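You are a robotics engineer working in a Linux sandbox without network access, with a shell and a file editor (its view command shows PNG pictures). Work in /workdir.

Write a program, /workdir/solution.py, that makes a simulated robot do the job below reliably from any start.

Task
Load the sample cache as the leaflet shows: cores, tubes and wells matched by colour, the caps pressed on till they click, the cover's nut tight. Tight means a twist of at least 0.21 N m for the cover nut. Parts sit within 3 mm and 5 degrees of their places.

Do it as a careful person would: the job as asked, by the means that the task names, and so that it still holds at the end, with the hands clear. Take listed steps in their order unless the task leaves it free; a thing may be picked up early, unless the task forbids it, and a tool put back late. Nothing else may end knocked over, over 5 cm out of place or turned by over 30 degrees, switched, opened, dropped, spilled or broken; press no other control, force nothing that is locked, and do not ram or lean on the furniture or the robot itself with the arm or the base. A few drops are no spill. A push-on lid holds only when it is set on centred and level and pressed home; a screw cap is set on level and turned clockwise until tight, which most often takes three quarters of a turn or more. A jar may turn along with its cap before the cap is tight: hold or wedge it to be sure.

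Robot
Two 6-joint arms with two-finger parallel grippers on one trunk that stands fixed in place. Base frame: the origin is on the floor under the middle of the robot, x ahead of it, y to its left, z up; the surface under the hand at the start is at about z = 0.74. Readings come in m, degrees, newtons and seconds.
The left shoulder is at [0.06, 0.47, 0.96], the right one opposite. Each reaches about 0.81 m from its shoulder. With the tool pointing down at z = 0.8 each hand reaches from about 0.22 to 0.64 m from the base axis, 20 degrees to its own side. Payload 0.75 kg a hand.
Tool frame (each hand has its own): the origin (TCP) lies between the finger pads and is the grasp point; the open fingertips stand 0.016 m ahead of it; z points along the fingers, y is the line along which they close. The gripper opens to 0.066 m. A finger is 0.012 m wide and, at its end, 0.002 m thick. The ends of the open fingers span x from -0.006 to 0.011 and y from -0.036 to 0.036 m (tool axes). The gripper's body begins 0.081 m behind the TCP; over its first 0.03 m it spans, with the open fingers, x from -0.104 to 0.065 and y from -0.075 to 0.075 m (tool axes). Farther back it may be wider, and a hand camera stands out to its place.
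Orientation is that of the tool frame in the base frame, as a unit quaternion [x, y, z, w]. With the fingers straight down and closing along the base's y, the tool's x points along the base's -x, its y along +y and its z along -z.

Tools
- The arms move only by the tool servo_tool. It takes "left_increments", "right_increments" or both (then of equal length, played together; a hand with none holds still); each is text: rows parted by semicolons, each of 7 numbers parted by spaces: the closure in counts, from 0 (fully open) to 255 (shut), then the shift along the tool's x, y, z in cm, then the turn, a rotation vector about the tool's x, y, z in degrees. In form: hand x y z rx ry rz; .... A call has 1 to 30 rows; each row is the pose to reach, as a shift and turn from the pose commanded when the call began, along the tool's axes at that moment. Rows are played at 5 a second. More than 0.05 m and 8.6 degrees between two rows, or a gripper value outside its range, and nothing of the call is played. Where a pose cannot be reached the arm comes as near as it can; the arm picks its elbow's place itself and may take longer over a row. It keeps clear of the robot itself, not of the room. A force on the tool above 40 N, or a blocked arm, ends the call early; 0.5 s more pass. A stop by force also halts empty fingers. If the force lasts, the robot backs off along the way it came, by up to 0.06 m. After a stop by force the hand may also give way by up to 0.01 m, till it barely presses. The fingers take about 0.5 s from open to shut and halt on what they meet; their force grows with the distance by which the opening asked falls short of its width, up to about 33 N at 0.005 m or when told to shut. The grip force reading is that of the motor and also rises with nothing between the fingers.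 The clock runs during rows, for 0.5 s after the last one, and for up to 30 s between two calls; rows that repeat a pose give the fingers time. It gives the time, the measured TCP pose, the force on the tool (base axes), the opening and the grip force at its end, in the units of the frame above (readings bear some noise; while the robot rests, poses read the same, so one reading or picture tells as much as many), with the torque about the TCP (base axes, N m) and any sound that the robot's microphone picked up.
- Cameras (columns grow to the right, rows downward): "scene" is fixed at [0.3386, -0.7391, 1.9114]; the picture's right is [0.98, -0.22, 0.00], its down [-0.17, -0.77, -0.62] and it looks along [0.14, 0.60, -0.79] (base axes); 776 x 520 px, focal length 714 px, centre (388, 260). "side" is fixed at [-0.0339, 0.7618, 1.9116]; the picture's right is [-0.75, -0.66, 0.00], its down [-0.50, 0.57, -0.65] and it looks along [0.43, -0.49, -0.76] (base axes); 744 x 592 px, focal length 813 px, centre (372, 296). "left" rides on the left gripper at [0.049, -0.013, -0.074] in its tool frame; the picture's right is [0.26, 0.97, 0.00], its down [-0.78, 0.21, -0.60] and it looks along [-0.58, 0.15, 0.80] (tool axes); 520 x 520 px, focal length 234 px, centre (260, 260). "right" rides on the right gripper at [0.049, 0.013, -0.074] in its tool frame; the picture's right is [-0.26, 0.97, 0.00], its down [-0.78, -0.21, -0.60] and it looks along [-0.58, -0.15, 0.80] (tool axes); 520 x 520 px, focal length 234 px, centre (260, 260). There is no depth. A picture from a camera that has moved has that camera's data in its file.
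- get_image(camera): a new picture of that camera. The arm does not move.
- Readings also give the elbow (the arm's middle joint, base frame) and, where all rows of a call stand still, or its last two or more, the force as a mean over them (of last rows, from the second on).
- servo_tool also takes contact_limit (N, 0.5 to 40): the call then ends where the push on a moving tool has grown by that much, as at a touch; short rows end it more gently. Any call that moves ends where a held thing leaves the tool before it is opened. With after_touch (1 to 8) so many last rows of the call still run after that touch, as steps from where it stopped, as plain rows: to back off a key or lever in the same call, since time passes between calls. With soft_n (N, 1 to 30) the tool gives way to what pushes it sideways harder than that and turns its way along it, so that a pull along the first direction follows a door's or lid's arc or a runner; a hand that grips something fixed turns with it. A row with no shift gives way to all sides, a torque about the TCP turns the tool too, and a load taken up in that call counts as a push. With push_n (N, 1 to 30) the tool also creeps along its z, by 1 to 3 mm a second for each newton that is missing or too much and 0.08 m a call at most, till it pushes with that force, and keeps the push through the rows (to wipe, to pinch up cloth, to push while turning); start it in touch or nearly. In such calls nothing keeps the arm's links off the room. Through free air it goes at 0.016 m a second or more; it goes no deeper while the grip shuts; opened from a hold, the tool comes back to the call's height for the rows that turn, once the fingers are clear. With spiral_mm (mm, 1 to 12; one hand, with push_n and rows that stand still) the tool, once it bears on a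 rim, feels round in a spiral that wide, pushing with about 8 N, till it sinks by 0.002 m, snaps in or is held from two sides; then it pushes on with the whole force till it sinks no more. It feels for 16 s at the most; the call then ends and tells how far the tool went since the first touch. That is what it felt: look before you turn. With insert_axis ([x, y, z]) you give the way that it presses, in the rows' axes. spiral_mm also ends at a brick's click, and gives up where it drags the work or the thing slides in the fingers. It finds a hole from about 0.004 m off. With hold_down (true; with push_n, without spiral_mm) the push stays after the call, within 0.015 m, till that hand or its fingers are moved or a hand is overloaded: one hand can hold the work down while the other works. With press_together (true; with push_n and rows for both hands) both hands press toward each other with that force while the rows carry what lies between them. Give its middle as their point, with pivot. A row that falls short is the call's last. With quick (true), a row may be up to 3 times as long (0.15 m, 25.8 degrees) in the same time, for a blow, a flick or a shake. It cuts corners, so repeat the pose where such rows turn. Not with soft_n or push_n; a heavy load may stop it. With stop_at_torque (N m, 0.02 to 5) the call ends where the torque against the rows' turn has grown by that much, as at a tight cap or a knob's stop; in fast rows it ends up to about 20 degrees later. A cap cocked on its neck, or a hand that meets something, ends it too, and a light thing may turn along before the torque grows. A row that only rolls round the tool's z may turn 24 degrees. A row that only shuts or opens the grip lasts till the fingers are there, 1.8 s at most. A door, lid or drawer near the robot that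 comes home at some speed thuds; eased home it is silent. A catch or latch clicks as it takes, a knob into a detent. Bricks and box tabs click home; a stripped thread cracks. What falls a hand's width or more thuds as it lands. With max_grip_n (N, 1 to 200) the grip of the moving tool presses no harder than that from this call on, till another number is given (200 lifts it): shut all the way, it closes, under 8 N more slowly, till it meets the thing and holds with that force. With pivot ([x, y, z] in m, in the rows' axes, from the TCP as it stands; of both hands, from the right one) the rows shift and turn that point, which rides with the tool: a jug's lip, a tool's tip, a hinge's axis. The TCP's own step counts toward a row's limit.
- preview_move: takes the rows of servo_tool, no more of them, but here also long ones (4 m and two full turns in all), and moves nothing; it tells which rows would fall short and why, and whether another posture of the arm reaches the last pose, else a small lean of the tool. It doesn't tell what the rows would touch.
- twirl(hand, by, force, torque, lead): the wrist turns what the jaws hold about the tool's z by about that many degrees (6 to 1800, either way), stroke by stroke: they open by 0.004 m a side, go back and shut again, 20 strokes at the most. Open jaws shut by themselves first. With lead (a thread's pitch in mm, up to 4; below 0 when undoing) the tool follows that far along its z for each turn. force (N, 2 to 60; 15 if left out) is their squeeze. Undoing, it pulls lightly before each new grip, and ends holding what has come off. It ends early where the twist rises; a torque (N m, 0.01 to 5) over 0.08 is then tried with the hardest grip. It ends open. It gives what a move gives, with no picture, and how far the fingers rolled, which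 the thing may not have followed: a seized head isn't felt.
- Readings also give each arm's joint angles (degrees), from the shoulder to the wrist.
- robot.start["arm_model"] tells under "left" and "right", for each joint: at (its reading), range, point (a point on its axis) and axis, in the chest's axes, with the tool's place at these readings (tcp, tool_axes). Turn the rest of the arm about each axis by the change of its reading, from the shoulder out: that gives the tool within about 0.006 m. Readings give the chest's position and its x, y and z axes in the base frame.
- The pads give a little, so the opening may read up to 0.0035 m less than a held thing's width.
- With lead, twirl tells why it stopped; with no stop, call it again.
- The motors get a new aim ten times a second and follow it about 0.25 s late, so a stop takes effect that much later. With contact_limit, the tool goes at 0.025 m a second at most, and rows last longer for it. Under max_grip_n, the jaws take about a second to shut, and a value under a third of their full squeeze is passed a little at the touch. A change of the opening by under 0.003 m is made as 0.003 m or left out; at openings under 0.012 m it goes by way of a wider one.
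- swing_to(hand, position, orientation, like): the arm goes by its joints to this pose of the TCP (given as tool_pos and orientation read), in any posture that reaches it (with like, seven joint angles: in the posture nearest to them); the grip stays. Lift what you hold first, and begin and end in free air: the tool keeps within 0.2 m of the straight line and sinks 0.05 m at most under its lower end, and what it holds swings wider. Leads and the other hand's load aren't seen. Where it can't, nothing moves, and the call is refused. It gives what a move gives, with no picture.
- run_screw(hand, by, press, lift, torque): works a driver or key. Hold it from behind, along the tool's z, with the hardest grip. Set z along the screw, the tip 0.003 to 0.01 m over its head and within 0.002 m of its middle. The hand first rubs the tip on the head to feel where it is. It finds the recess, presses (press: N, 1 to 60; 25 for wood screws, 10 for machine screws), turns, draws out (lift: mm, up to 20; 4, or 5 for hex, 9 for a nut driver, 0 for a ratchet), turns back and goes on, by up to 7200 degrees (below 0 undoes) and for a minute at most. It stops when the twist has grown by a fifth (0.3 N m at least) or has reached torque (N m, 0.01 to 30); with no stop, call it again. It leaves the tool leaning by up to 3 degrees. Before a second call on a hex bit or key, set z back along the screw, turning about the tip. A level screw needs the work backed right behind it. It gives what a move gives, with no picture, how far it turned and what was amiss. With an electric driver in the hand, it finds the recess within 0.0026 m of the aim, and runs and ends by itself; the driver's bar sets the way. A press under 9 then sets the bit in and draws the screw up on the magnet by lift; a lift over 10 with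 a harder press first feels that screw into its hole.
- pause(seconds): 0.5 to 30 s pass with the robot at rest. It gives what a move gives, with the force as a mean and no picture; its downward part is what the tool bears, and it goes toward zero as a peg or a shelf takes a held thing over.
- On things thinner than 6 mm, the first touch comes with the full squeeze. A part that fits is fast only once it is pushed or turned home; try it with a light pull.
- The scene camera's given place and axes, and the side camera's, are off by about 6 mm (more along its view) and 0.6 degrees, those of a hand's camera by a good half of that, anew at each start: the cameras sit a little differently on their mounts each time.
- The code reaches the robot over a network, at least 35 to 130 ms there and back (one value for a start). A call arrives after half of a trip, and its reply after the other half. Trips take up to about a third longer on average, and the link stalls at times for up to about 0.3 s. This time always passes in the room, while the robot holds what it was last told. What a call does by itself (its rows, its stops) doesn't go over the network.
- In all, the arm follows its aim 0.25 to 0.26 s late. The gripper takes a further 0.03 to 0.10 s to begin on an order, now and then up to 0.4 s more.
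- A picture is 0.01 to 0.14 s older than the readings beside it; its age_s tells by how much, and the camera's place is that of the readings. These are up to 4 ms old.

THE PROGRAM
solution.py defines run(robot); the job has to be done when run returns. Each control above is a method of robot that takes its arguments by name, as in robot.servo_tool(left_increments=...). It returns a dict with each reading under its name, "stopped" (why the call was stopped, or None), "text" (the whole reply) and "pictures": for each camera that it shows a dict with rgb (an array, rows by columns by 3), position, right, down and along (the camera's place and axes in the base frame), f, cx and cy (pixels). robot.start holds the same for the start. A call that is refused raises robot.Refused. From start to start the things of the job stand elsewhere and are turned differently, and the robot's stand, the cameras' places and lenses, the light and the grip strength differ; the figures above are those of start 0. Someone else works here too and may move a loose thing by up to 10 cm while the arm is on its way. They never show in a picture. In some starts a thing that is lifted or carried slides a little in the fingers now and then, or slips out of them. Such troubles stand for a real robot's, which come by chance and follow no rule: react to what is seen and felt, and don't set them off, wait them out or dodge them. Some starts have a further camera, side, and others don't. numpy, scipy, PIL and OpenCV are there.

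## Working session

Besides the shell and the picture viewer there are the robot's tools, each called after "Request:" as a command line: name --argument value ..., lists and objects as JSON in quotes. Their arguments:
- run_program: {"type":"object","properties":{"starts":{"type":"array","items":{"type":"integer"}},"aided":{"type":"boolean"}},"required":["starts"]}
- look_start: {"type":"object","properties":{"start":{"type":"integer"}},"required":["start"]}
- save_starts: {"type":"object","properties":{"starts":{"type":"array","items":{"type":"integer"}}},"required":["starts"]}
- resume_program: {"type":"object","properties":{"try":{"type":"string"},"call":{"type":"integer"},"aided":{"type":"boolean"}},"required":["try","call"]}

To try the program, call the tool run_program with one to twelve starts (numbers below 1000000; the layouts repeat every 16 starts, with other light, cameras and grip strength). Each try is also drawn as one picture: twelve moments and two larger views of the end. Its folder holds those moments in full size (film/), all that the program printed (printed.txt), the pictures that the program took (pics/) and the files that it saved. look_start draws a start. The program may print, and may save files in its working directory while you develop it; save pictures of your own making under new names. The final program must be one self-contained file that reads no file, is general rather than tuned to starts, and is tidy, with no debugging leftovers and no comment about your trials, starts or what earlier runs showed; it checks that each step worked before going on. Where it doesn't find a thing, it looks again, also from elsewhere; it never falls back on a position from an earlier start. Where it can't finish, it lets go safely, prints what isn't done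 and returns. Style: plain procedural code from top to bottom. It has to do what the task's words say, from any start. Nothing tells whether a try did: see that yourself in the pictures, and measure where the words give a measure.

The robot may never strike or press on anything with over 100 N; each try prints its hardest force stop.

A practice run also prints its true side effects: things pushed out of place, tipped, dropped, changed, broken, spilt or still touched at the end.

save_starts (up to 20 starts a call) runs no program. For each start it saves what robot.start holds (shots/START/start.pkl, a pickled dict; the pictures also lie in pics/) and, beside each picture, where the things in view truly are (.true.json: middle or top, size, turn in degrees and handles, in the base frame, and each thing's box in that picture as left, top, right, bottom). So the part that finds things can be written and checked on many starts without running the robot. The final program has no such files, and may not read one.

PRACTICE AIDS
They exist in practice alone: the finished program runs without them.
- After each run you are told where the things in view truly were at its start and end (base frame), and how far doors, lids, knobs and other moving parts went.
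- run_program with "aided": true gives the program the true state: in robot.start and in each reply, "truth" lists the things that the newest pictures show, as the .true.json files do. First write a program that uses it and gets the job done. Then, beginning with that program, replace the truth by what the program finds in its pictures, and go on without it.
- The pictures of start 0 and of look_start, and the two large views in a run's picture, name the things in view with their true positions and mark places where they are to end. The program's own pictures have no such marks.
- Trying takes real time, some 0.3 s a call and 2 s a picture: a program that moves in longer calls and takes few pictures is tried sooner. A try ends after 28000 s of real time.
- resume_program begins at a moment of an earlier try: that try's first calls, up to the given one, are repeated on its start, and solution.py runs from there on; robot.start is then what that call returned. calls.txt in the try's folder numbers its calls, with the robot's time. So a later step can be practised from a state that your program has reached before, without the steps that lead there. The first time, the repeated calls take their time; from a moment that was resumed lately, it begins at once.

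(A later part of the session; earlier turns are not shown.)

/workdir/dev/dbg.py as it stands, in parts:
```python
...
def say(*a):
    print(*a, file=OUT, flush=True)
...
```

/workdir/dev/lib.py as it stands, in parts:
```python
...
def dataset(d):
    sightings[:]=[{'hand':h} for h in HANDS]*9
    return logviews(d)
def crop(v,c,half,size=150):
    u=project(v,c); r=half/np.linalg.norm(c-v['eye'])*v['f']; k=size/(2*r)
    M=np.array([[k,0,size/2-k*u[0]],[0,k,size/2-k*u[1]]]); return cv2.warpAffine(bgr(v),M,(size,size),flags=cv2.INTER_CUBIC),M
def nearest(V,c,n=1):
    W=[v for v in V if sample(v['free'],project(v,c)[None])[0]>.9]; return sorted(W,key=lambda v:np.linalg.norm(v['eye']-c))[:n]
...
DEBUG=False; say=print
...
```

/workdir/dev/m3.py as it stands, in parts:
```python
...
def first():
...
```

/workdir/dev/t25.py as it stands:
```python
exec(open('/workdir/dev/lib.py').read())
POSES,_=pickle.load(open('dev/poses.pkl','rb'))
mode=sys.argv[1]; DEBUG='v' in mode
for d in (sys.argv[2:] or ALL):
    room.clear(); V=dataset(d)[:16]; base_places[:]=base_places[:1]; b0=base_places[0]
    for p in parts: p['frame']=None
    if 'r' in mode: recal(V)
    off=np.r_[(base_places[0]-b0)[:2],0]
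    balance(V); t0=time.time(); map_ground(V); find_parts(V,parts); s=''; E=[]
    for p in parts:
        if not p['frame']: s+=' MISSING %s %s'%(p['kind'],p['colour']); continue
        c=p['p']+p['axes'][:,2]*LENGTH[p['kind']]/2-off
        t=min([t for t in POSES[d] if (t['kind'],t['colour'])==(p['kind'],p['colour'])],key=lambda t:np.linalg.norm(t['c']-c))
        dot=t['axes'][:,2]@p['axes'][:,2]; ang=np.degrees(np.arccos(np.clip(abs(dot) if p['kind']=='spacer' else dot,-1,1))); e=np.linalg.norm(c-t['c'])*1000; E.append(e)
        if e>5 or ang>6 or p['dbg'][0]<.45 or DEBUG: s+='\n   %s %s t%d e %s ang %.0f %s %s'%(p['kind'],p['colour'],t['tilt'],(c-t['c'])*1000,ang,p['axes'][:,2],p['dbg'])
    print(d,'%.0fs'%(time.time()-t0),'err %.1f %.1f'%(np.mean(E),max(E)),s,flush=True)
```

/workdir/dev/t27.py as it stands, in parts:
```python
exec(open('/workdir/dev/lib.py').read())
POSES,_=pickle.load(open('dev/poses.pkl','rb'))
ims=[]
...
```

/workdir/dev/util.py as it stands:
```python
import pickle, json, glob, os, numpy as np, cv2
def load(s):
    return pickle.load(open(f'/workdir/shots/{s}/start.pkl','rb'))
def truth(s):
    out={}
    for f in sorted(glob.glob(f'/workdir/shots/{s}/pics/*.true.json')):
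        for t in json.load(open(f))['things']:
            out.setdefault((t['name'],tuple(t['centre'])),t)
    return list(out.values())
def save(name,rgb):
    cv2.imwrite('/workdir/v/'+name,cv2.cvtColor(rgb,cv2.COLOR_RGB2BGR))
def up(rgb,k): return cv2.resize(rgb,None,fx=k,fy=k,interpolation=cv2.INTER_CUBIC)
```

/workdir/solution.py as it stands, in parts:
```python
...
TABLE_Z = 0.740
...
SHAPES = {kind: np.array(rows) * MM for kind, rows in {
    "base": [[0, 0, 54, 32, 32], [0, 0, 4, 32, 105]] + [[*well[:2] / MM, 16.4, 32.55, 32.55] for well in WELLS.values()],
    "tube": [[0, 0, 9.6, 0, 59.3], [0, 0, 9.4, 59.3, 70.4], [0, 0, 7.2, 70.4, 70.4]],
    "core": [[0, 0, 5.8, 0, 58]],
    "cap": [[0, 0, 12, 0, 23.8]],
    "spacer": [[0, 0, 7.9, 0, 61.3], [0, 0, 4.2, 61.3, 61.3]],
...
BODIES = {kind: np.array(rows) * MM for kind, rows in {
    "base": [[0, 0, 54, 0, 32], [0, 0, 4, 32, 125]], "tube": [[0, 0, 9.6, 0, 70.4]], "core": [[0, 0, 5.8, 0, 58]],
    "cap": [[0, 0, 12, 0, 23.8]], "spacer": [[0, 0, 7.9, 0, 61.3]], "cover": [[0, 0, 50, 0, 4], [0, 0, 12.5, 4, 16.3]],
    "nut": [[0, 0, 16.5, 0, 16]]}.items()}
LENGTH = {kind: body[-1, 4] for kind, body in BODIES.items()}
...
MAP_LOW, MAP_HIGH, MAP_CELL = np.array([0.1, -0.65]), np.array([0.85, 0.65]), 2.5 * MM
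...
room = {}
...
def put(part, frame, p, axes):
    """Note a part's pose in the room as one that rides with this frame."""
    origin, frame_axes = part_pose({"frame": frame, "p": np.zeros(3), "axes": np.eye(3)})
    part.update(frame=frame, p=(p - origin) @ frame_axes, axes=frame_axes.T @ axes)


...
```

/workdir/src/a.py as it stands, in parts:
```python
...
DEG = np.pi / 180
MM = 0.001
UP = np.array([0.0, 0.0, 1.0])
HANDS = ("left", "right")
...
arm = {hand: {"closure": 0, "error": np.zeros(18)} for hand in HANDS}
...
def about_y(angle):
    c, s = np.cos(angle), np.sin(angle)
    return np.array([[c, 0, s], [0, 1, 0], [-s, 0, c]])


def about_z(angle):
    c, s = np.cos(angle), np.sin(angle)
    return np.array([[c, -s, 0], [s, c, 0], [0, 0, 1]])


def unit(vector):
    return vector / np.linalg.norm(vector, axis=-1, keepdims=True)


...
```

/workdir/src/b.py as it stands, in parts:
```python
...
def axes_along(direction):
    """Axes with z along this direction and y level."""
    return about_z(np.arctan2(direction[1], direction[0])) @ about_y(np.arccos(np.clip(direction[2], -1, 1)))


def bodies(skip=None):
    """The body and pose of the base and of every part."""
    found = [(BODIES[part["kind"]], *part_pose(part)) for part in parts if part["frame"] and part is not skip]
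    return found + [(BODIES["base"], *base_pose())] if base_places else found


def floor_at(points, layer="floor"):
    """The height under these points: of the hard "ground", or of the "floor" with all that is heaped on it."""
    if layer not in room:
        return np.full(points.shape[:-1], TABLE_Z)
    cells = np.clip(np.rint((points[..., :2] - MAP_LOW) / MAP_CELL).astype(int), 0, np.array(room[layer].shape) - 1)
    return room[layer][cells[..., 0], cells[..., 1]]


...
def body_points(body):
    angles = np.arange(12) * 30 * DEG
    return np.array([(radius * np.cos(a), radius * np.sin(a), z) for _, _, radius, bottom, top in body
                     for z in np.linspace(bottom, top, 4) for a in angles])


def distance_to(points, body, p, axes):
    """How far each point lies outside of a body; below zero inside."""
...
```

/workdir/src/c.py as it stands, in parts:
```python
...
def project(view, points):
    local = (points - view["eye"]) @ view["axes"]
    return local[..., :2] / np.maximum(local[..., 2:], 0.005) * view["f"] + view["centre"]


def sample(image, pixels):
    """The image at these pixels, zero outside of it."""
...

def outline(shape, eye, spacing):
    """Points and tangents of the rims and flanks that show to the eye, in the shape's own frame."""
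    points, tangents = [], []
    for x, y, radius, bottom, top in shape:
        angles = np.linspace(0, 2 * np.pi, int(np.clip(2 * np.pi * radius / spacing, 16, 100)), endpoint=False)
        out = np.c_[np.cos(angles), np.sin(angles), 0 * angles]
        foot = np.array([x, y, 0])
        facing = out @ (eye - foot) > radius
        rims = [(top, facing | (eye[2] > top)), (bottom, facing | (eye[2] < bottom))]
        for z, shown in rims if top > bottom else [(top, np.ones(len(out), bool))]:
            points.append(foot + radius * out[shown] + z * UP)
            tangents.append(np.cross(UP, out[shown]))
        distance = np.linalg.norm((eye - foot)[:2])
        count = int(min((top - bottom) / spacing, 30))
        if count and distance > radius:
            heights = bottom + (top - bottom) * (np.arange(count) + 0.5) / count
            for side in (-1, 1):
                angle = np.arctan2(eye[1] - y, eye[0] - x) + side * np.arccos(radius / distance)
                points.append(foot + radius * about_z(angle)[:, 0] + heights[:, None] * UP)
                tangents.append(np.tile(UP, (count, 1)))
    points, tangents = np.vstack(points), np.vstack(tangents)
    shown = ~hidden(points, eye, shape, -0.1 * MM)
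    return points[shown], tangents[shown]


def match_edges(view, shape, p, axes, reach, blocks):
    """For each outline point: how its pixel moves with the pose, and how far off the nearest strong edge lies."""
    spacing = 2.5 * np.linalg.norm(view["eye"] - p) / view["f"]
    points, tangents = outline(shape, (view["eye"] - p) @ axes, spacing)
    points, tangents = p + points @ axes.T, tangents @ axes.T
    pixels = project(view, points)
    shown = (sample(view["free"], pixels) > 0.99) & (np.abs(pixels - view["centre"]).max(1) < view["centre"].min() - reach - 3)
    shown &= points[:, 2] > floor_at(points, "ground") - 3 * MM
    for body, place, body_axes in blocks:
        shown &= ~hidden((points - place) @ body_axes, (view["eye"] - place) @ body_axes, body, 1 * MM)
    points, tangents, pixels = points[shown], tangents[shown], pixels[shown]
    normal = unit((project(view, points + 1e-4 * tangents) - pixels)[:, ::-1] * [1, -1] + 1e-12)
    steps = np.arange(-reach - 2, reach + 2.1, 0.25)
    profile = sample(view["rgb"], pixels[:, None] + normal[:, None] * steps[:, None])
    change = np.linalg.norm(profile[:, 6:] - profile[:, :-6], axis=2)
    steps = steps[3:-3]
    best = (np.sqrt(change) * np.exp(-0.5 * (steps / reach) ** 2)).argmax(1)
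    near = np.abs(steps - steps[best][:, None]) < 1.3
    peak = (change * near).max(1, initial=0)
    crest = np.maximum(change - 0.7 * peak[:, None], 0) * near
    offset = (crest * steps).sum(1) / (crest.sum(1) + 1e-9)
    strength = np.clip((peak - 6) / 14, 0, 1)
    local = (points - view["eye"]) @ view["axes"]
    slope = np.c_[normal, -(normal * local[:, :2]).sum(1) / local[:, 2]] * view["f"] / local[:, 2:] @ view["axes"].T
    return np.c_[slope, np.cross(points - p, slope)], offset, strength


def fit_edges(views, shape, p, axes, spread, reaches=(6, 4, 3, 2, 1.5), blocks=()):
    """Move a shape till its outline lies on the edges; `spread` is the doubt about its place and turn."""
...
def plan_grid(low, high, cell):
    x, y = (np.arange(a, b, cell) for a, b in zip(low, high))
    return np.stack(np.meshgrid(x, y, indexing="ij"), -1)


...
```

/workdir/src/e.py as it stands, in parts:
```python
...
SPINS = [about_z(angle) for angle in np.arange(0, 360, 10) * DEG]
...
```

View /workdir/v/a.png

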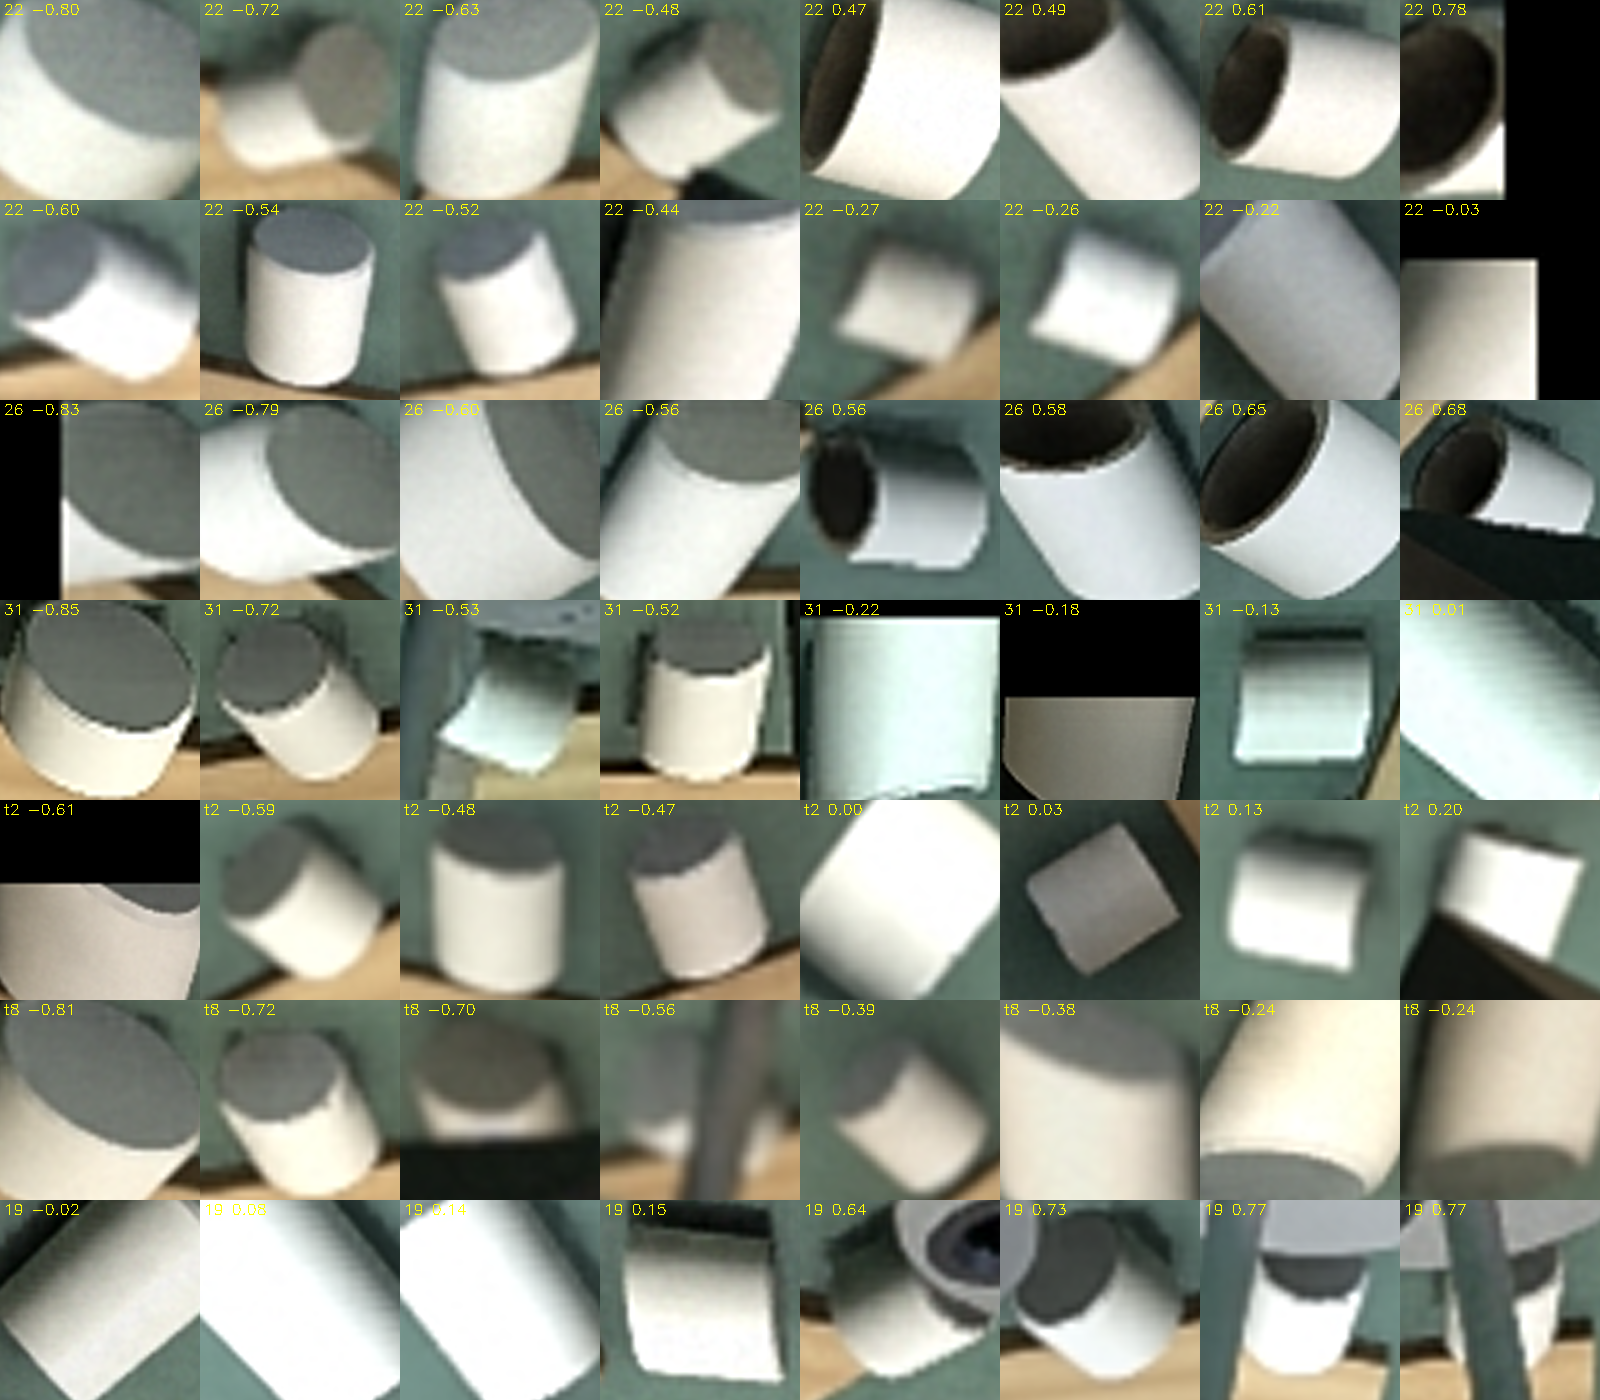

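```bash
cd /workdir; cat > src/f.py <<'EOF'


# ---------------------------------------------------------------- finding the parts

# Once the table's colour is set to TABLE_RGB, each mark is a range of log red over green, log blue over green and log light.
TABLE_RGB = np.array([108, 130, 112])
MARKS = {"table": ((-0.38, -0.07), (-0.33, 0.03), (3.4, 5.6)), "wood": ((0.08, 0.42), (-0.9, -0.22), (3.9, 9)),
         "pale": ((-0.09, 0.12), (-0.26, 0.14), (4.4, 9)), "black": ((-0.1, 0.27), (-0.44, 0.14), (0, 4.5)),
         "green": ((-1.3, -0.1), (-1.1, -0.42), (3.2, 9)), "red": ((0.68, 2), (-1, -0.1), (3.2, 4.7)),
         "brass": ((-0.05, 0.6), (-3, -1), (3.2, 9)), "blue": ((-0.9, -0.25), (0.3, 1), (3.8, 9)),
         "hollow": ((-9, 9), (-9, 9), (0, 4.05))}

# The coloured stretch of each kind: radius, bottom, top.
PAINTED = {kind: np.array(row) * MM for kind, row in {"tube": (9.6, 0, 59.3), "core": (5.8, 0, 58), "cap": (12, 0, 23.8),
                                                      "spacer": (7.9, 0, 61.3), "cover": (12.5, 4, 16.3), "nut": (15.5, 4, 16)}.items()}

# Test points on a cylinder's picture: shares of its half length, of its radius sideways and lengthways, and of a margin likewise.
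PROBES_IN = np.array([(a, b, 0, 0, 0) for a in (-0.85, -0.42, 0, 0.42, 0.85) for b in (-0.72, 0, 0.72)]
                     + [(0.88 * s, b, 0.65 * s, 0, 0) for s in (-1, 1) for b in (-0.35, 0.35)])
PROBES_OUT = np.array([(a, s, 0, s, 0) for a in (-0.8, -0.27, 0.27, 0.8) for s in (-1, 1)]
                      + [(s, b, 0.9 * s, 0, s) for s in (-1, 1) for b in (-0.4, 0.4)])


def balance(views):
    """Set each camera's colour balance by the table."""
    points = np.insert(plan_grid((0.25, -0.3), (0.68, 0.3), 5 * MM), 2, TABLE_Z, -1)
    for hand in HANDS:
        seen = np.vstack([sample(view["rgb"], project(view, points))[sample(view["free"], project(view, points)) > 0.99]
                          for view in views if view["hand"] == hand])
        arm[hand]["gain"] = TABLE_RGB / np.median(seen[(seen[:, 1] > 1.05 * seen[:, 0]) & (seen[:, 1] > seen[:, 2])], 0)


def marked(view, mark):
    """How well each pixel has the colour of this mark, from 0 to 1."""
    if mark not in view:
        smooth = cv2.GaussianBlur(view["rgb"].astype(np.float32), (0, 0), 0.6)
        r, g, b = np.moveaxis(np.log(smooth * arm[view["hand"]]["gain"] + 8), -1, 0)
        inside = [np.minimum(tone - low, high - tone) / soft
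                  for tone, (low, high), soft in zip((r - g, b - g, (r + g + b) / 3), MARKS[mark], (0.07, 0.12, 0.35))]
        view[mark] = (np.clip(0.5 + np.min(inside, 0), 0, 1) * view["free"]).astype(np.float32)
    return view[mark]


def mark_of(part):
    return part["colour"] or {"cap": "pale", "spacer": "brass", "cover": "blue", "nut": "black"}[part["kind"]]


def map_ground(views):
    """Note where bare table and where wood shows; of the two wooden things, the narrow one is the higher."""
    grid = plan_grid(MAP_LOW, MAP_HIGH, MAP_CELL)
    table, wood, seen = np.zeros((3,) + grid.shape[:2])
    for view in views:
        table += sample(marked(view, "table"), project(view, np.insert(grid, 2, TABLE_Z, -1))) > 0.7
        pixels = project(view, np.insert(grid, 2, BOARD_Z, -1))
        wood += sample(marked(view, "wood"), pixels)
        seen += sample(view["free"], pixels)
    table = table >= np.where(seen > 3.5, 2, 1)
    labels, count = ndimage.label(ndimage.binary_opening((wood > 0.45 * seen) & ~table, iterations=2))
    ground = np.where(table, TABLE_Z, np.nan)
    for label in range(1, count + 1):
        cells = np.argwhere(labels == label)[:, ::-1].astype(np.int32)
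        if len(cells) * MAP_CELL ** 2 > 0.009:
            area = cv2.fillConvexPoly(np.zeros(table.shape, np.uint8), cv2.convexHull(cells), 1)
            ground[(area > 0) & ~table] = HOLDER_Z if min(cv2.minAreaRect(cells)[1]) * MAP_CELL < 0.165 else BOARD_Z
    room["unknown"] = np.isnan(ground)
    room["ground"] = ground[tuple(ndimage.distance_transform_edt(room["unknown"], return_indices=True)[1])]
    room["floor"] = room["ground"]


def map_heaps():
    """What is neither ground nor a known thing is taken for a heap that rises from its edge."""
    grid = plan_grid(MAP_LOW, MAP_HIGH, MAP_CELL)
    for body, p, axes in bodies():
        for z in (0.005, 0.015, 0.025):
            room["unknown"] &= distance_to(np.insert(grid, 2, TABLE_Z + z, -1), body, p, axes) > 4 * MM
    depth = ndimage.distance_transform_edt(ndimage.binary_opening(np.pad(room["unknown"], 9, "edge"), iterations=2))[9:-9, 9:-9]
    room["floor"] = np.maximum(ndimage.maximum_filter(room["ground"], 3), TABLE_Z + np.minimum(1.5 * depth * MAP_CELL, 0.09))
    room["floor"][grid[..., 0] < PLATFORM_X] = PLATFORM_Z


def mask_known(views):
    """Give each view a mask of the pixels that no known thing explains."""
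    for view in views:
        view["open"] = view["free"].copy()
        for body, p, axes in bodies():
            for piece in body[1:] if body is BODIES["cover"] else body:
                corners = p + body_points([piece + [0, 0, 1.5 * MM, 0, 1.5 * MM]]) @ axes.T
                if ((corners - view["eye"]) @ view["axes"][:, 2]).min() > 0.02:
                    cv2.fillConvexPoly(view["open"], cv2.convexHull(np.rint(project(view, corners)).astype(np.int32)), 0)


def blobs(views, marks, low, high):
    """For each mark, the places between two corners where the views agree on a small patch of it."""
    cell = 4 * MM
    grid = np.stack(np.meshgrid(*[np.arange(a, b, cell) for a, b in zip(low, high)], indexing="ij"), -1)
    totals, seen = np.zeros((len(marks),) + grid.shape[:3], np.float32), 1
    for view in views:
        pixels = project(view, grid).astype(np.float32)
        seen = seen + sample(view["open"], pixels)
        for total, mark in zip(totals, marks):
            total += sample(marked(view, mark) * view["open"], pixels)
    found = {}
    for total, mark in zip(totals, marks):
        share = total / seen
        patch = ndimage.gaussian_filter(share, 0.8) - ndimage.uniform_filter(share, (15, 15, 1))
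        peaks = (patch == ndimage.maximum_filter(patch, (7, 7, 15))) & (patch > 0.15)
        found[mark] = grid[peaks][np.argsort(-patch[peaks])][:6]
    return found


def likeness(views, part, middles, directions):
    """For many poses at once: how much more the part's colour shows inside its outline than outside."""
    radius, bottom, top = PAINTED[part["kind"]]
    a, b, c, d, e = np.vstack([PROBES_IN, PROBES_OUT]).T[:, None, :, None]
    total, seen = 0, 0.5
    for view in views:
        sight = unit(view["eye"] - middles)
        side = unit(np.cross(directions, sight) + 1e-9)
        slant = np.abs((sight * directions).sum(1))[:, None, None]
        spine = middles[:, None] + a * (top - bottom) / 2 * directions[:, None]
        points = spine + (b * radius + d * 3 * MM) * side[:, None] + (c * radius * slant + e * 3 * MM) * np.cross(sight, side)[:, None]
        pixels = project(view, points)
        shown = sample(view["open"], pixels) * ~sunk(spine, view["eye"])
        values = sample(marked(view, mark_of(part)), pixels) * shown
        (inside, outside), (count_in, count_out) = ([piece.sum(1) for piece in np.split(x, [len(PROBES_IN)], 1)] for x in (values, shown))
        weight = count_in / len(PROBES_IN) * count_out / len(PROBES_OUT) * (0.25 / np.linalg.norm(view["eye"] - middles, axis=1)) ** 2
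        total, seen = total + weight * (inside / (count_in + 1) - outside / (count_out + 1)), seen + weight
    return total / seen


def nearest_views(views, p, count):
    showing = [view for view in views if sample(view["free"], project(view, p)[None])[0] > 0.9]
    return sorted(showing, key=lambda view: np.linalg.norm(view["eye"] - p))[:count]


def best_likeness(views, part, place):
    """The resting pose near a place that looks most like the part, standing if in doubt: likeness, middle and direction."""
    chance = np.random.default_rng(0)
    radius, bottom, top = PAINTED[part["kind"]]
    views, found = nearest_views(views, place, 7), [(0, place, UP)]
    for tilt in (0, 1) if views else ():
        middles, directions = place[None], UP[None]
        for shift, swerve in ((0.008, 5), (0.005, 0.25), (0.003, 0.12), (0.0015, 0.06)):
            picks = chance.integers(len(middles), size=400 if tilt else 120)
            directions = unit(directions[picks] + tilt * swerve * chance.normal(size=(len(picks), 3)))
            middles = middles[picks] + shift * (chance.normal(size=(len(picks), 3)) + chance.normal(size=(len(picks), 1)) * directions)
            under = np.abs(directions[:, 2]) * (top + bottom) / 2 + radius * np.hypot(*directions[:, :2].T)
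            rest = floor_at(middles) + 2 * MM if tilt else np.minimum(floor_at(middles, "ground"), BOARD_Z)
            middles[:, 2] = np.clip(middles[:, 2], TABLE_Z + under, rest + under)
            scores = likeness(views, part, middles, directions)
            best = np.argsort(-scores)[:12]
            middles, directions = middles[best], directions[best]
        found.append((scores[best[0]] - 0.06 * tilt, middles[0], directions[0]))
    return max(found, key=lambda entry: entry[0])


def right_way_round(views, part, p, axes):
    """From -1 to 1: whether a tube's pale neck, or a cap's dark mouth, is at the end where this pose has it."""
    total, seen = 0, 0.3
    for view in views if part["kind"] in ("tube", "cap") else ():
        sight = unit(view["eye"] - p) @ axes
        if part["kind"] == "tube":
            front = [9 * MM * about_z(angle * DEG) @ unit(sight * [1, 1, 0]) for angle in (-30, 30)]
            ends = np.array([[z * MM * UP + out for z in zs for out in front] for zs in ((3, 7), (63, 67))])
            mark, signs, weights = "pale", [-1, 1], np.full(2, min(np.hypot(*sight[:2]), 0.7) ** 2)
        else:
            ends = np.array([[z * UP + 4 * MM * spin[:, 0] for spin in SPINS[::6]] for z in (0, LENGTH["cap"])])
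            mark, signs, weights = "hollow", [1, -1], np.clip(np.array([-1, 1]) * sight[2] - 0.2, 0, 0.5)
        points = p + ends @ axes.T
        pixels = project(view, points)
        weights *= (sample(view["free"], pixels) * ~sunk(points, view["eye"])).min(1)
        total += weights @ ((2 * sample(marked(view, mark), pixels).mean(1) - 1) * signs)
        seen += weights.sum()
    return total / seen


def fit_shape(views, part, p, axes, spread, reaches):
    """Fit a part's outline where the other things do not hide it; the cover's disc is clear."""
    blocks = [(body[1:] if body is BODIES["cover"] else body, place, turned) for body, place, turned in bodies(part)]
    fit = fit_edges(views, SHAPES[part["kind"]], p, axes, spread, reaches, blocks)
    fit["score"] = fit["support"] * fit["count"] / (fit["count"] + 10) + 0.2 * right_way_round(views, part, fit["p"], fit["axes"])
    return fit


def fit_loose(views, part, p, axes, shift, reaches):
    """Fit a part that rests somewhere; a tall one that stands is taken to stand nearly plumb."""
    stands = abs(axes[2, 2]) > np.cos(4 * DEG) and LENGTH[part["kind"]] > 0.02
    tilt = np.eye(3) * (0.7 if stands else 7) * DEG
    spread = np.block([[np.diag([shift, shift, 2 * MM]), np.cross(axes[:, 2] * LENGTH[part["kind"]] / 2, tilt).T], [0 * tilt, tilt]])
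    return fit_shape(views, part, p, axes, spread, reaches)


def settle(views, part, middle, direction):
    """The best fit of a part whose coloured stretch lies about here and about this way."""
    kind, (radius, bottom, top) = part["kind"], PAINTED[part["kind"]]
    direction = direction * np.copysign(1, direction[2])
    if kind == "cap":
        middle = np.r_[middle[:2], floor_at(middle, "ground") + radius]
        directions = [UP, -UP] + [spin[:, 0] for spin in SPINS[::2]]
    elif kind in ("cover", "nut"):
        directions = [UP] + [spin @ about_y(20 * DEG)[:, 2] for spin in SPINS[::6]]
    else:
        directions = [direction, -direction] if kind == "tube" else [direction]
    slides = (0, -5 * MM, 5 * MM) if LENGTH[kind] > 0.03 and direction[2] < 0.9 else (0,)
    views = nearest_views(views, middle, 4)
    fits = [fit_loose(views, part, middle + way * (slide - (bottom + top) / 2), axes_along(way), 3 * MM, (5, 3, 2, 1.5, 1.5))
            for way in directions for slide in slides]
    return max(fits, key=lambda fit: fit["score"] + 0.04 * fit["axes"][2, 2])


def find_parts(views, low=(0.2, -0.48), high=(0.73, 0.56)):
    """Look between two corners for the parts whose place is not known, for the plainest first."""
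    for least in (0.6, 0.45, 0.3):
        wanted = [part for part in parts if part["frame"] is None]
        if not wanted or not views:
            return
        mask_known(views)
        places = blobs(views, sorted({mark_of(part) for part in wanted}), [*low, TABLE_Z + 0.006], [*high, TABLE_Z + 0.08])
        sorts = {(part["kind"], part["colour"]): part for part in wanted}
        finds = [(*best_likeness(views, part, place), sort) for sort, part in sorts.items() for place in places[mark_of(part)]]
        for score, middle, direction, sort in sorted(finds, key=lambda find: -find[0]):
            part = next((part for part in wanted if part["frame"] is None and (part["kind"], part["colour"]) == sort), None)
            if DEBUG and score > 0.3: say('     cand', least, sort, round(score, 2), middle * 1000, direction, 'free' if part else '')
            if part and score > least and all(distance_to(middle, *solid) > 3 * MM for solid in bodies()):
                fit = settle(views, part, middle, direction)
                part['dbg'] = np.array([least, score, fit['support'], fit['score']])
                if DEBUG: say('       ->', part['dbg'])
                if fit["support"] > 0.33 + least / 2:
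                    put(part, "room", fit["p"], fit["axes"])
EOF
python3 - <<'EOF'
s=open('/workdir/src/c.py').read()
s=s.replace('''    shown &= points[:, 2] > floor_at(points, "ground") - 3 * MM
''','''    shown &= ~sunk(points, view["eye"])
''')
s=s.replace('''def outline(shape''','''def sunk(points, eye):
    """Which points the core holder hides from the eye."""
    share = (HOLDER_Z - 2 * MM - points[..., 2:]) / np.maximum(eye[2] - points[..., 2:], MM)
    return (share[..., 0] > 0) & (floor_at(points + share * (eye - points), "ground") > BOARD_Z)


def outline(shape''')
open('/workdir/src/c.py','w').write(s)
s=open('/workdir/dev/t25.py').read()
s=s.replace('find_parts(V,parts)','find_parts(V)').replace("p['dbg'][0]<.45","p['dbg'][0]<.4")
open('/workdir/dev/t25.py','w').write(s)
EOF
(python3 dev/t25.py x 008_start0 009_start17 008_start2 009_start19 008_start5 009_start22 009_start23 > v/o1.txt 2>&1 &  python3 dev/t25.py x 008_start8 009_start25 009_start26 009_start27 009_start28 009_start29 009_start31 010_start4 > v/o2.txt 2>&1; wait); cat v/o1.txt v/o2.txt
```

```text
008_start0 15s err 2.6 11.6 
   tube red t0 e [-0.53 -0.45  0.29] ang 0 [ 0. -0.  1.] [0.3  0.39 0.8  0.86]
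   tube green t0 e [ -0.    -0.07 -11.6 ] ang 180 [-0.  0. -1.] [0.45 0.46 0.82 0.93]
   tube black t73 e [  0.87 -10.2   -3.  ] ang 179 [ 0.03 -0.96 -0.29] [0.45 0.46 0.96 0.97]
   nut None t0 e [-0.16 -2.1  -1.17] ang 8 [0.06 0.12 0.99] [0.45 0.52 0.63 0.61]
009_start17 13s err 2.1 12.9 
   tube red t0 e [  0.59  -0.53 -12.84] ang 180 [-0.   -0.01 -1.  ] [0.45 0.45 0.73 0.86]
   tube black t0 e [ 0.13 -0.19 -0.22] ang 1 [-0.01 -0.01  1.  ] [0.3  0.32 0.71 0.73]
008_start2 14s err 1.7 9.2  MISSING tube red
   tube green t90 e [ 0.56 -0.18  0.97] ang 7 [ 0.99 -0.   -0.12] [0.45 0.58 0.72 0.72]
   tube black t0 e [-1.06  0.13 -9.09] ang 172 [ 0.12 -0.06 -0.99] [0.3  0.38 0.59 0.73]
   cap None t89 e [-0.   -0.24  0.14] ang 178 [-1.    0.02 -0.03] [0.45 0.56 0.79 0.83]
009_start19 21s err 3.4 12.2 
   tube red t0 e [ 1.5  -1.77 -0.19] ang 0 [-0. -0.  1.] [0.3  0.43 0.81 0.96]
   tube green t0 e [  1.34  -0.69 -12.09] ang 180 [-0. -0. -1.] [0.3  0.44 0.78 0.91] MISSING tube black
008_start5 19s err 4.9 19.4 
   tube red t0 e [  2.19   0.15 -19.28] ang 180 [-0.  0. -1.] [0.3  0.44 0.61 0.75]
   tube green t0 e [  1.25  -0.18 -11.88] ang 180 [-0. -0. -1.] [0.45 0.48 0.8  0.92]
   tube black t72 e [ 2.95 -9.81 -3.9 ] ang 178 [ 0.03 -0.95 -0.32] [0.45 0.46 0.85 0.92]
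   spacer None t0 e [ 0.05  0.93 -0.57] ang 0 [-0.  0.  1.] [0.3  0.42 0.96 0.91]
   nut None t14 e [-2.22  0.31  0.55] ang 0 [-0.26  0.01  0.97] [0.3  0.34 0.76 0.73]
009_start22 18s err 3.5 12.8 
   tube red t0 e [  1.81   0.16 -12.69] ang 180 [-0.    0.01 -1.  ] [0.45 0.45 0.81 0.93] MISSING tube green
   tube black t91 e [-8.41 -0.57  0.19] ang 178 [-1.   -0.    0.07] [0.45 0.51 0.94 1.05]
   cap None t88 e [-0.88  0.88  0.04] ang 177 [-0.98 -0.21  0.  ] [0.6  0.71 0.81 0.86]
   cap None t89 e [-5.62 -1.63 -0.2 ] ang 88 [-0.  0.  1.] [0.45 0.55 0.62 0.7 ]
009_start23 17s err 5.0 19.9 
   tube red t0 e [ -0.68  -0.4  -16.26] ang 180 [-0.  0. -1.] [0.45 0.46 0.64 0.78]
   tube green t0 e [ -0.64  -0.39 -12.65] ang 180 [-0.01  0.   -1.  ] [0.45 0.46 0.77 0.9 ]
   tube black t0 e [ -1.07  -0.5  -19.87] ang 180 [-0.   -0.01 -1.  ] [0.3  0.43 0.72 0.76]
008_start8 15s err 4.1 10.1 
   tube red t0 e [  0.28  -0.22 -10.14] ang 146 [ 0.56 -0.06 -0.83] [0.3  0.47 0.55 0.62]
   tube black t0 e [-2.77 -0.78 -3.61] ang 177 [-0.04  0.02 -1.  ] [0.3  0.35 0.71 0.58]
   cap None t89 e [ 4.29 -2.03 -0.29] ang 175 [-0.98  0.17 -0.06] [0.45 0.66 0.86 0.92]
   spacer None t90 e [-1.21 -2.45  5.44] ang 11 [ 0.14 -0.98  0.16] [0.3  0.39 0.74 0.7 ]
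009_start25 13s err 4.6 21.0 
   tube red t0 e [ -0.17  -0.36 -20.98] ang 180 [ 0.  0. -1.] [0.3  0.45 0.67 0.81]
   tube green t0 e [  0.32  -0.89 -12.43] ang 180 [-0.01 -0.   -1.  ] [0.45 0.52 0.82 0.95]
   tube black t73 e [ -2.65 -10.39  -2.9 ] ang 178 [-0.1  -0.94 -0.34] [0.45 0.46 0.67 0.63]
   spacer None t0 e [ 0.42 -0.4   0.64] ang 0 [ 0.01 -0.01  1.  ] [0.3  0.44 0.93 0.89]
009_start26 13s err 3.2 12.5 
   tube red t0 e [  0.53  -0.28 -12.46] ang 180 [-0.01  0.   -1.  ] [0.45 0.46 0.84 0.97]
   tube green t0 e [  0.46  -0.33 -12.14] ang 180 [-0. -0. -1.] [0.45 0.5  0.83 0.96]
   tube black t0 e [ 0.68 -0.73  0.88] ang 1 [-0.02 -0.02  1.  ] [0.3  0.4  0.71 0.73]
   cap None t89 e [-1.38 -0.7   0.49] ang 179 [0.06 1.   0.02] [0.6  0.67 0.84 0.8 ]
009_start27 18s err 2.5 11.0  MISSING tube red
   tube black t71 e [  2.72 -10.12  -3.25] ang 180 [ 0.02 -0.94 -0.33] [0.45 0.5  0.85 0.96]
009_start28 17s err 1.9 10.4  MISSING tube red
   tube green t90 e [-10.23  -0.84  -1.46] ang 179 [-1.   -0.06 -0.01] [0.6  0.7  0.84 0.97]
009_start29 19s err 4.0 12.9  MISSING tube red
   tube green t0 e [ -0.71  -0.08 -12.83] ang 180 [-0.01  0.   -1.  ] [0.45 0.46 0.75 0.88]
   tube black t78 e [-4.23 -9.23 -3.41] ang 179 [-0.16 -0.96 -0.24] [0.3  0.39 0.82 0.88]
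009_start31 18s err 4.3 16.3 
   tube red t0 e [  0.85  -0.24 -13.78] ang 180 [-0. -0. -1.] [0.45 0.49 0.7  0.84]
   tube green t0 e [  0.71  -0.38 -16.29] ang 180 [-0. -0. -1.] [0.45 0.52 0.65 0.78]
   tube black t90 e [-9.46  1.47  0.47] ang 180 [-0.99  0.16  0.01] [0.45 0.54 0.95 1.06]
   cap None t89 e [-0.85  0.52  0.32] ang 179 [-1.   -0.07 -0.02] [0.6  0.64 0.82 0.91]
   nut None t34 e [-1.93  0.73  0.06] ang 2 [-0.37 -0.38  0.85] [0.3  0.53 0.73 0.71]
010_start4 17s err 4.0 15.7 
   tube red t0 e [ -1.35   0.3  -10.47] ang 180 [ 0.  0. -1.] [0.3  0.43 0.8  0.94]
   tube green t0 e [ -1.07   0.3  -11.42] ang 180 [-0.01 -0.   -1.  ] [0.45 0.49 0.82 0.95]
   tube black t0 e [-1.8   0.55 15.57] ang 2 [-0.04  0.02  1.  ] [0.3  0.33 0.52 0.56]
```

```bash
cd /workdir; python3 - <<'EOF'
s=open('/workdir/src/f.py').read()
a=s.index('# Test points'); b=s.index('def balance')
s=s[:a]+'''# Test points on a cylinder's picture: shares of its half length, of its radius sideways and lengthways, and of a margin likewise.
ON_FLANK = [(a, b, -np.sqrt(1 - b * b), 0, 0) for a in (-0.85, -0.42, 0, 0.42, 0.85) for b in (-0.72, 0, 0.72)]
ON_END = [(1, 0.68 * np.cos(angle), 0.68 * np.sin(angle), 0, 0) for angle in np.arange(0, 360, 60) * DEG]
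BESIDE = [(a, s, 0, s, 0) for a in (-0.8, -0.27, 0.27, 0.8) for s in (-1, 1)] + [(s, b, 0.9 * s, 0, s) for s in (-1, 1) for b in (-0.4, 0.4)]


'''+s[b:]
a=s.index('def likeness'); b=s.index('def nearest_views')
s=s[:a]+'''def likeness(views, part, middles, directions):
    """For many poses at once: how much more the part's colour shows inside its outline than outside."""
    radius, bottom, top = PAINTED[part["kind"]]
    a, b, c, d, e = np.array(ON_FLANK + ON_END + BESIDE).T[:, None, :, None]
    total, seen = 0, 0.5
    for view in views:
        sight = unit(view["eye"] - middles)
        slant = (sight * directions).sum(1, keepdims=True)
        toward, slant = directions * np.copysign(1, slant), np.abs(slant)
        side = unit(np.cross(toward, sight) + 1e-9)
        spine = middles[:, None] + a * (top - bottom) / 2 * toward[:, None]
        pixels = project(view, spine + (b * radius + d * 3 * MM) * side[:, None]
                         + (c * radius * slant[:, None] + e * 3 * MM) * np.cross(sight, side)[:, None])
        shown = sample(view["open"], pixels) * ~sunk(spine, view["eye"])
        values = sample(marked(view, mark_of(part)), pixels) * shown
        values, shown = (np.array([piece.mean(1) for piece in np.split(x, [len(ON_FLANK), -len(BESIDE)], 1)]) for x in (values, shown))
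        flank, end = 2 * (top - bottom) * np.sqrt(1.001 - slant[:, 0] ** 2), np.pi * radius * slant[:, 0]
        inside, share = ((flank * x[0] + end * x[1] * (part["kind"] != "tube")) / (flank + end) for x in (values, shown))
        weight = share * shown[2] * (0.25 / np.linalg.norm(view["eye"] - middles, axis=1)) ** 2
        total, seen = total + weight * (inside / (share + 0.05) - values[2] / (shown[2] + 0.05)), seen + weight
    return total / seen


'''+s[b:]
a=s.index('def right_way_round'); b=s.index('def fit_shape')
s=s[:a]+'''def right_way_round(views, part, p, axes):
    """From -1 to 1: whether a tube's pale neck, or a cap's dark mouth, is at the end where this pose has it."""
    if part["kind"] not in ("tube", "cap"):
        return 0
    total, seen = np.zeros(2), np.full(2, 0.2)
    for view in views:
        sight = unit(view["eye"] - p) @ axes
        if part["kind"] == "tube":
            front = [9 * MM * about_z(angle * DEG) @ unit(sight * [1, 1, 0]) for angle in (-35, -12, 12, 35)]
            ends = np.array([[z * MM * UP + out for z in zs for out in front] for zs in ((63, 67), (3, 7))])
            mark, level, weights = "pale", 0, np.full(2, min(np.hypot(*sight[:2]), 0.7) ** 2)
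        else:
            ends = np.array([[z * UP + 4 * MM * spin[:, 0] for spin in SPINS[::6]] for z in (0, LENGTH["cap"])])
            mark, level, weights = "hollow", 0.5, np.clip(np.array([-1, 1]) * sight[2] - 0.2, 0, 0.5)
        points = p + ends @ axes.T
        pixels = project(view, points)
        weights *= (sample(view["free"], pixels) * ~sunk(points, view["eye"])).min(1)
        total, seen = total + weights * (sample(marked(view, mark), pixels).mean(1) - level), seen + weights
    return (total / seen) @ [1, -1]


'''+s[b:]
s=s.replace('''    return fit_shape(views, part, p, axes, spread, reaches)
''','''    fit = fit_shape(views, part, p, axes, spread, reaches)
    fit["score"] -= 30 * max(TABLE_Z - 2 * MM - (fit["p"] + body_points(BODIES[part["kind"]]) @ fit["axes"].T)[:, 2].min(), 0)
    return fit
''').replace('+ 0.2 * right_way','+ 0.3 * right_way')
open('/workdir/src/f.py','w').write(s)
s=open('/workdir/dev/t25.py').read()
s=s.replace("abs(dot) if p['kind']=='spacer' else dot","abs(dot) if p['kind']=='spacer' or (p['kind']=='cap' and t['tilt']>45) else dot")
s=s.replace("        if e>5","        if p['kind']=='cap' and t['tilt']>45: s+=' [cap %s]'%p['axes'][:,2]\n        if e>5")
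open('/workdir/dev/t25.py','w').write(s)
EOF
cat > dev/all25.sh <<'EOF'
(python3 dev/t25.py $1 008_start0 009_start17 008_start2 009_start19 008_start5 009_start22 009_start23 > v/o1.txt 2>&1 &  python3 dev/t25.py $1 008_start8 009_start25 009_start26 009_start27 009_start28 009_start29 009_start31 010_start4 > v/o2.txt 2>&1; wait); cat v/o1.txt v/o2.txt
EOF
export OMP_NUM_THREADS=1 OPENBLAS_NUM_THREADS=1; bash dev/all25.sh x
```

```text
008_start0 17s err 0.9 2.5 
   tube black t73 e [ 0.63  0.21 -0.06] ang 1 [-0.02  0.97  0.26] [0.3  0.46 0.88 0.97]
009_start17 19s err 1.2 1.9  MISSING tube black
008_start2 20s err 0.9 2.3 
   tube black t0 e [-0.48  0.29 -0.49] ang 0 [0.   0.01 1.  ] [0.3  0.38 0.79 0.96] [cap [-1.    0.02 -0.03]]
009_start19 20s err 2.8 4.9  MISSING tube black [cap [-0.99  0.1  -0.04]]
008_start5 19s err 1.9 2.5 
   spacer None t0 e [ 0.06  0.92 -0.55] ang 0 [-0.  0.  1.] [0.3  0.38 0.96 0.91]
   nut None t14 e [-2.19  0.33  0.51] ang 0 [-0.26  0.01  0.96] [0.3  0.42 0.76 0.73]
009_start22 20s err 1.8 4.1 
   tube black t91 e [ 2.24 -0.59 -0.51] ang 1 [ 1.    0.01 -0.05] [0.3  0.47 0.86 1.06] [cap [-0.98 -0.21  0.  ]] [cap [-0.98 -0.15 -0.12]]
   cap None t89 e [-3.37 -2.36  0.22] ang 86 [-0.98 -0.15 -0.12] [0.3  0.45 0.69 0.72]
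009_start23 19s err 2.1 11.1 
   tube black t0 e [ -1.08  -0.46 -11.06] ang 0 [-0.  0.  1.] [0.3  0.38 0.61 0.53]
008_start8 20s err 3.0 4.6 
   tube red t0 e [-1.88 -0.56  0.36] ang 0 [0.   0.01 1.  ] [0.3  0.38 0.67 0.84] MISSING tube black [cap [-0.99  0.12 -0.05]]
   spacer None t90 e [ 0.52 -2.11  1.85] ang 1 [ 0.22 -0.98  0.01] [0.3  0.43 0.84 0.8 ]
009_start25 17s err 1.2 1.8 
   spacer None t0 e [ 0.36 -0.34  0.86] ang 0 [ 0. -0.  1.] [0.3  0.43 0.93 0.9 ]
009_start26 19s err 1.2 2.2 
   tube black t0 e [ 0.72 -0.72 -0.08] ang 0 [-0. -0.  1.] [0.3  0.37 0.75 0.91] [cap [0.06 1.   0.  ]]
009_start27 17s err 1.8 2.6 
009_start28 14s err 1.0 2.2 
009_start29 17s err 2.2 3.9 
   tube black t78 e [-2.66  1.23 -0.49] ang 1 [0.16 0.96 0.24] [0.3  0.41 0.78 0.87]
009_start31 16s err 1.2 2.0  [cap [-0.99 -0.14 -0.02]]
010_start4 19s err 1.2 2.2  MISSING tube black
```

```bash
cd /workdir; export OMP_NUM_THREADS=1 OPENBLAS_NUM_THREADS=1; cat > dev/t28.py <<'EOF'
exec(open('/workdir/dev/lib.py').read())
POSES,_=pickle.load(open('dev/poses.pkl','rb'))
ims=[]
for a in sys.argv[1:]:
    d,k,col=a.split(':'); V=dataset(d)[:16]; balance(V); t=[t for t in POSES[d] if t['kind']==k and (t['colour']==col or not col or (col=='l' and t['tilt']>45))][0]
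    room.clear(); map_ground(V); mask_known(V); r,b,tp=PAINTED[k]
    W=nearest(V,t['c'],7); W+=W[-1:]*(7-len(W))
    for v in W:
        im,M=crop(v,t['c'],.05 if k!='cap' else .025,140); l=likeness([v]*9,t,(t['p']+t['axes'][:,2]*(b+tp)/2)[None],t['axes'][:,2][None])[0]
        cv2.putText(im,'%.2f'%l,(3,14),0,.5,(0,255,255)); ims.append(im)
        ims.append(cv2.warpAffine((np.dstack([marked(v,mark_of(t))]*3)*255).astype(np.uint8),M,(140,140)))
gridim(ims,14)
EOF
python3 dev/t28.py 009_start17:tube:black 009_start19:tube:black 009_start23:tube:black 008_start8:tube:black 010_start4:tube:black 008_start5:spacer: 009_start25:spacer: 008_start5:nut: 009_start22:cap:l 008_start8:tube:red
```

```text
(no output)
```

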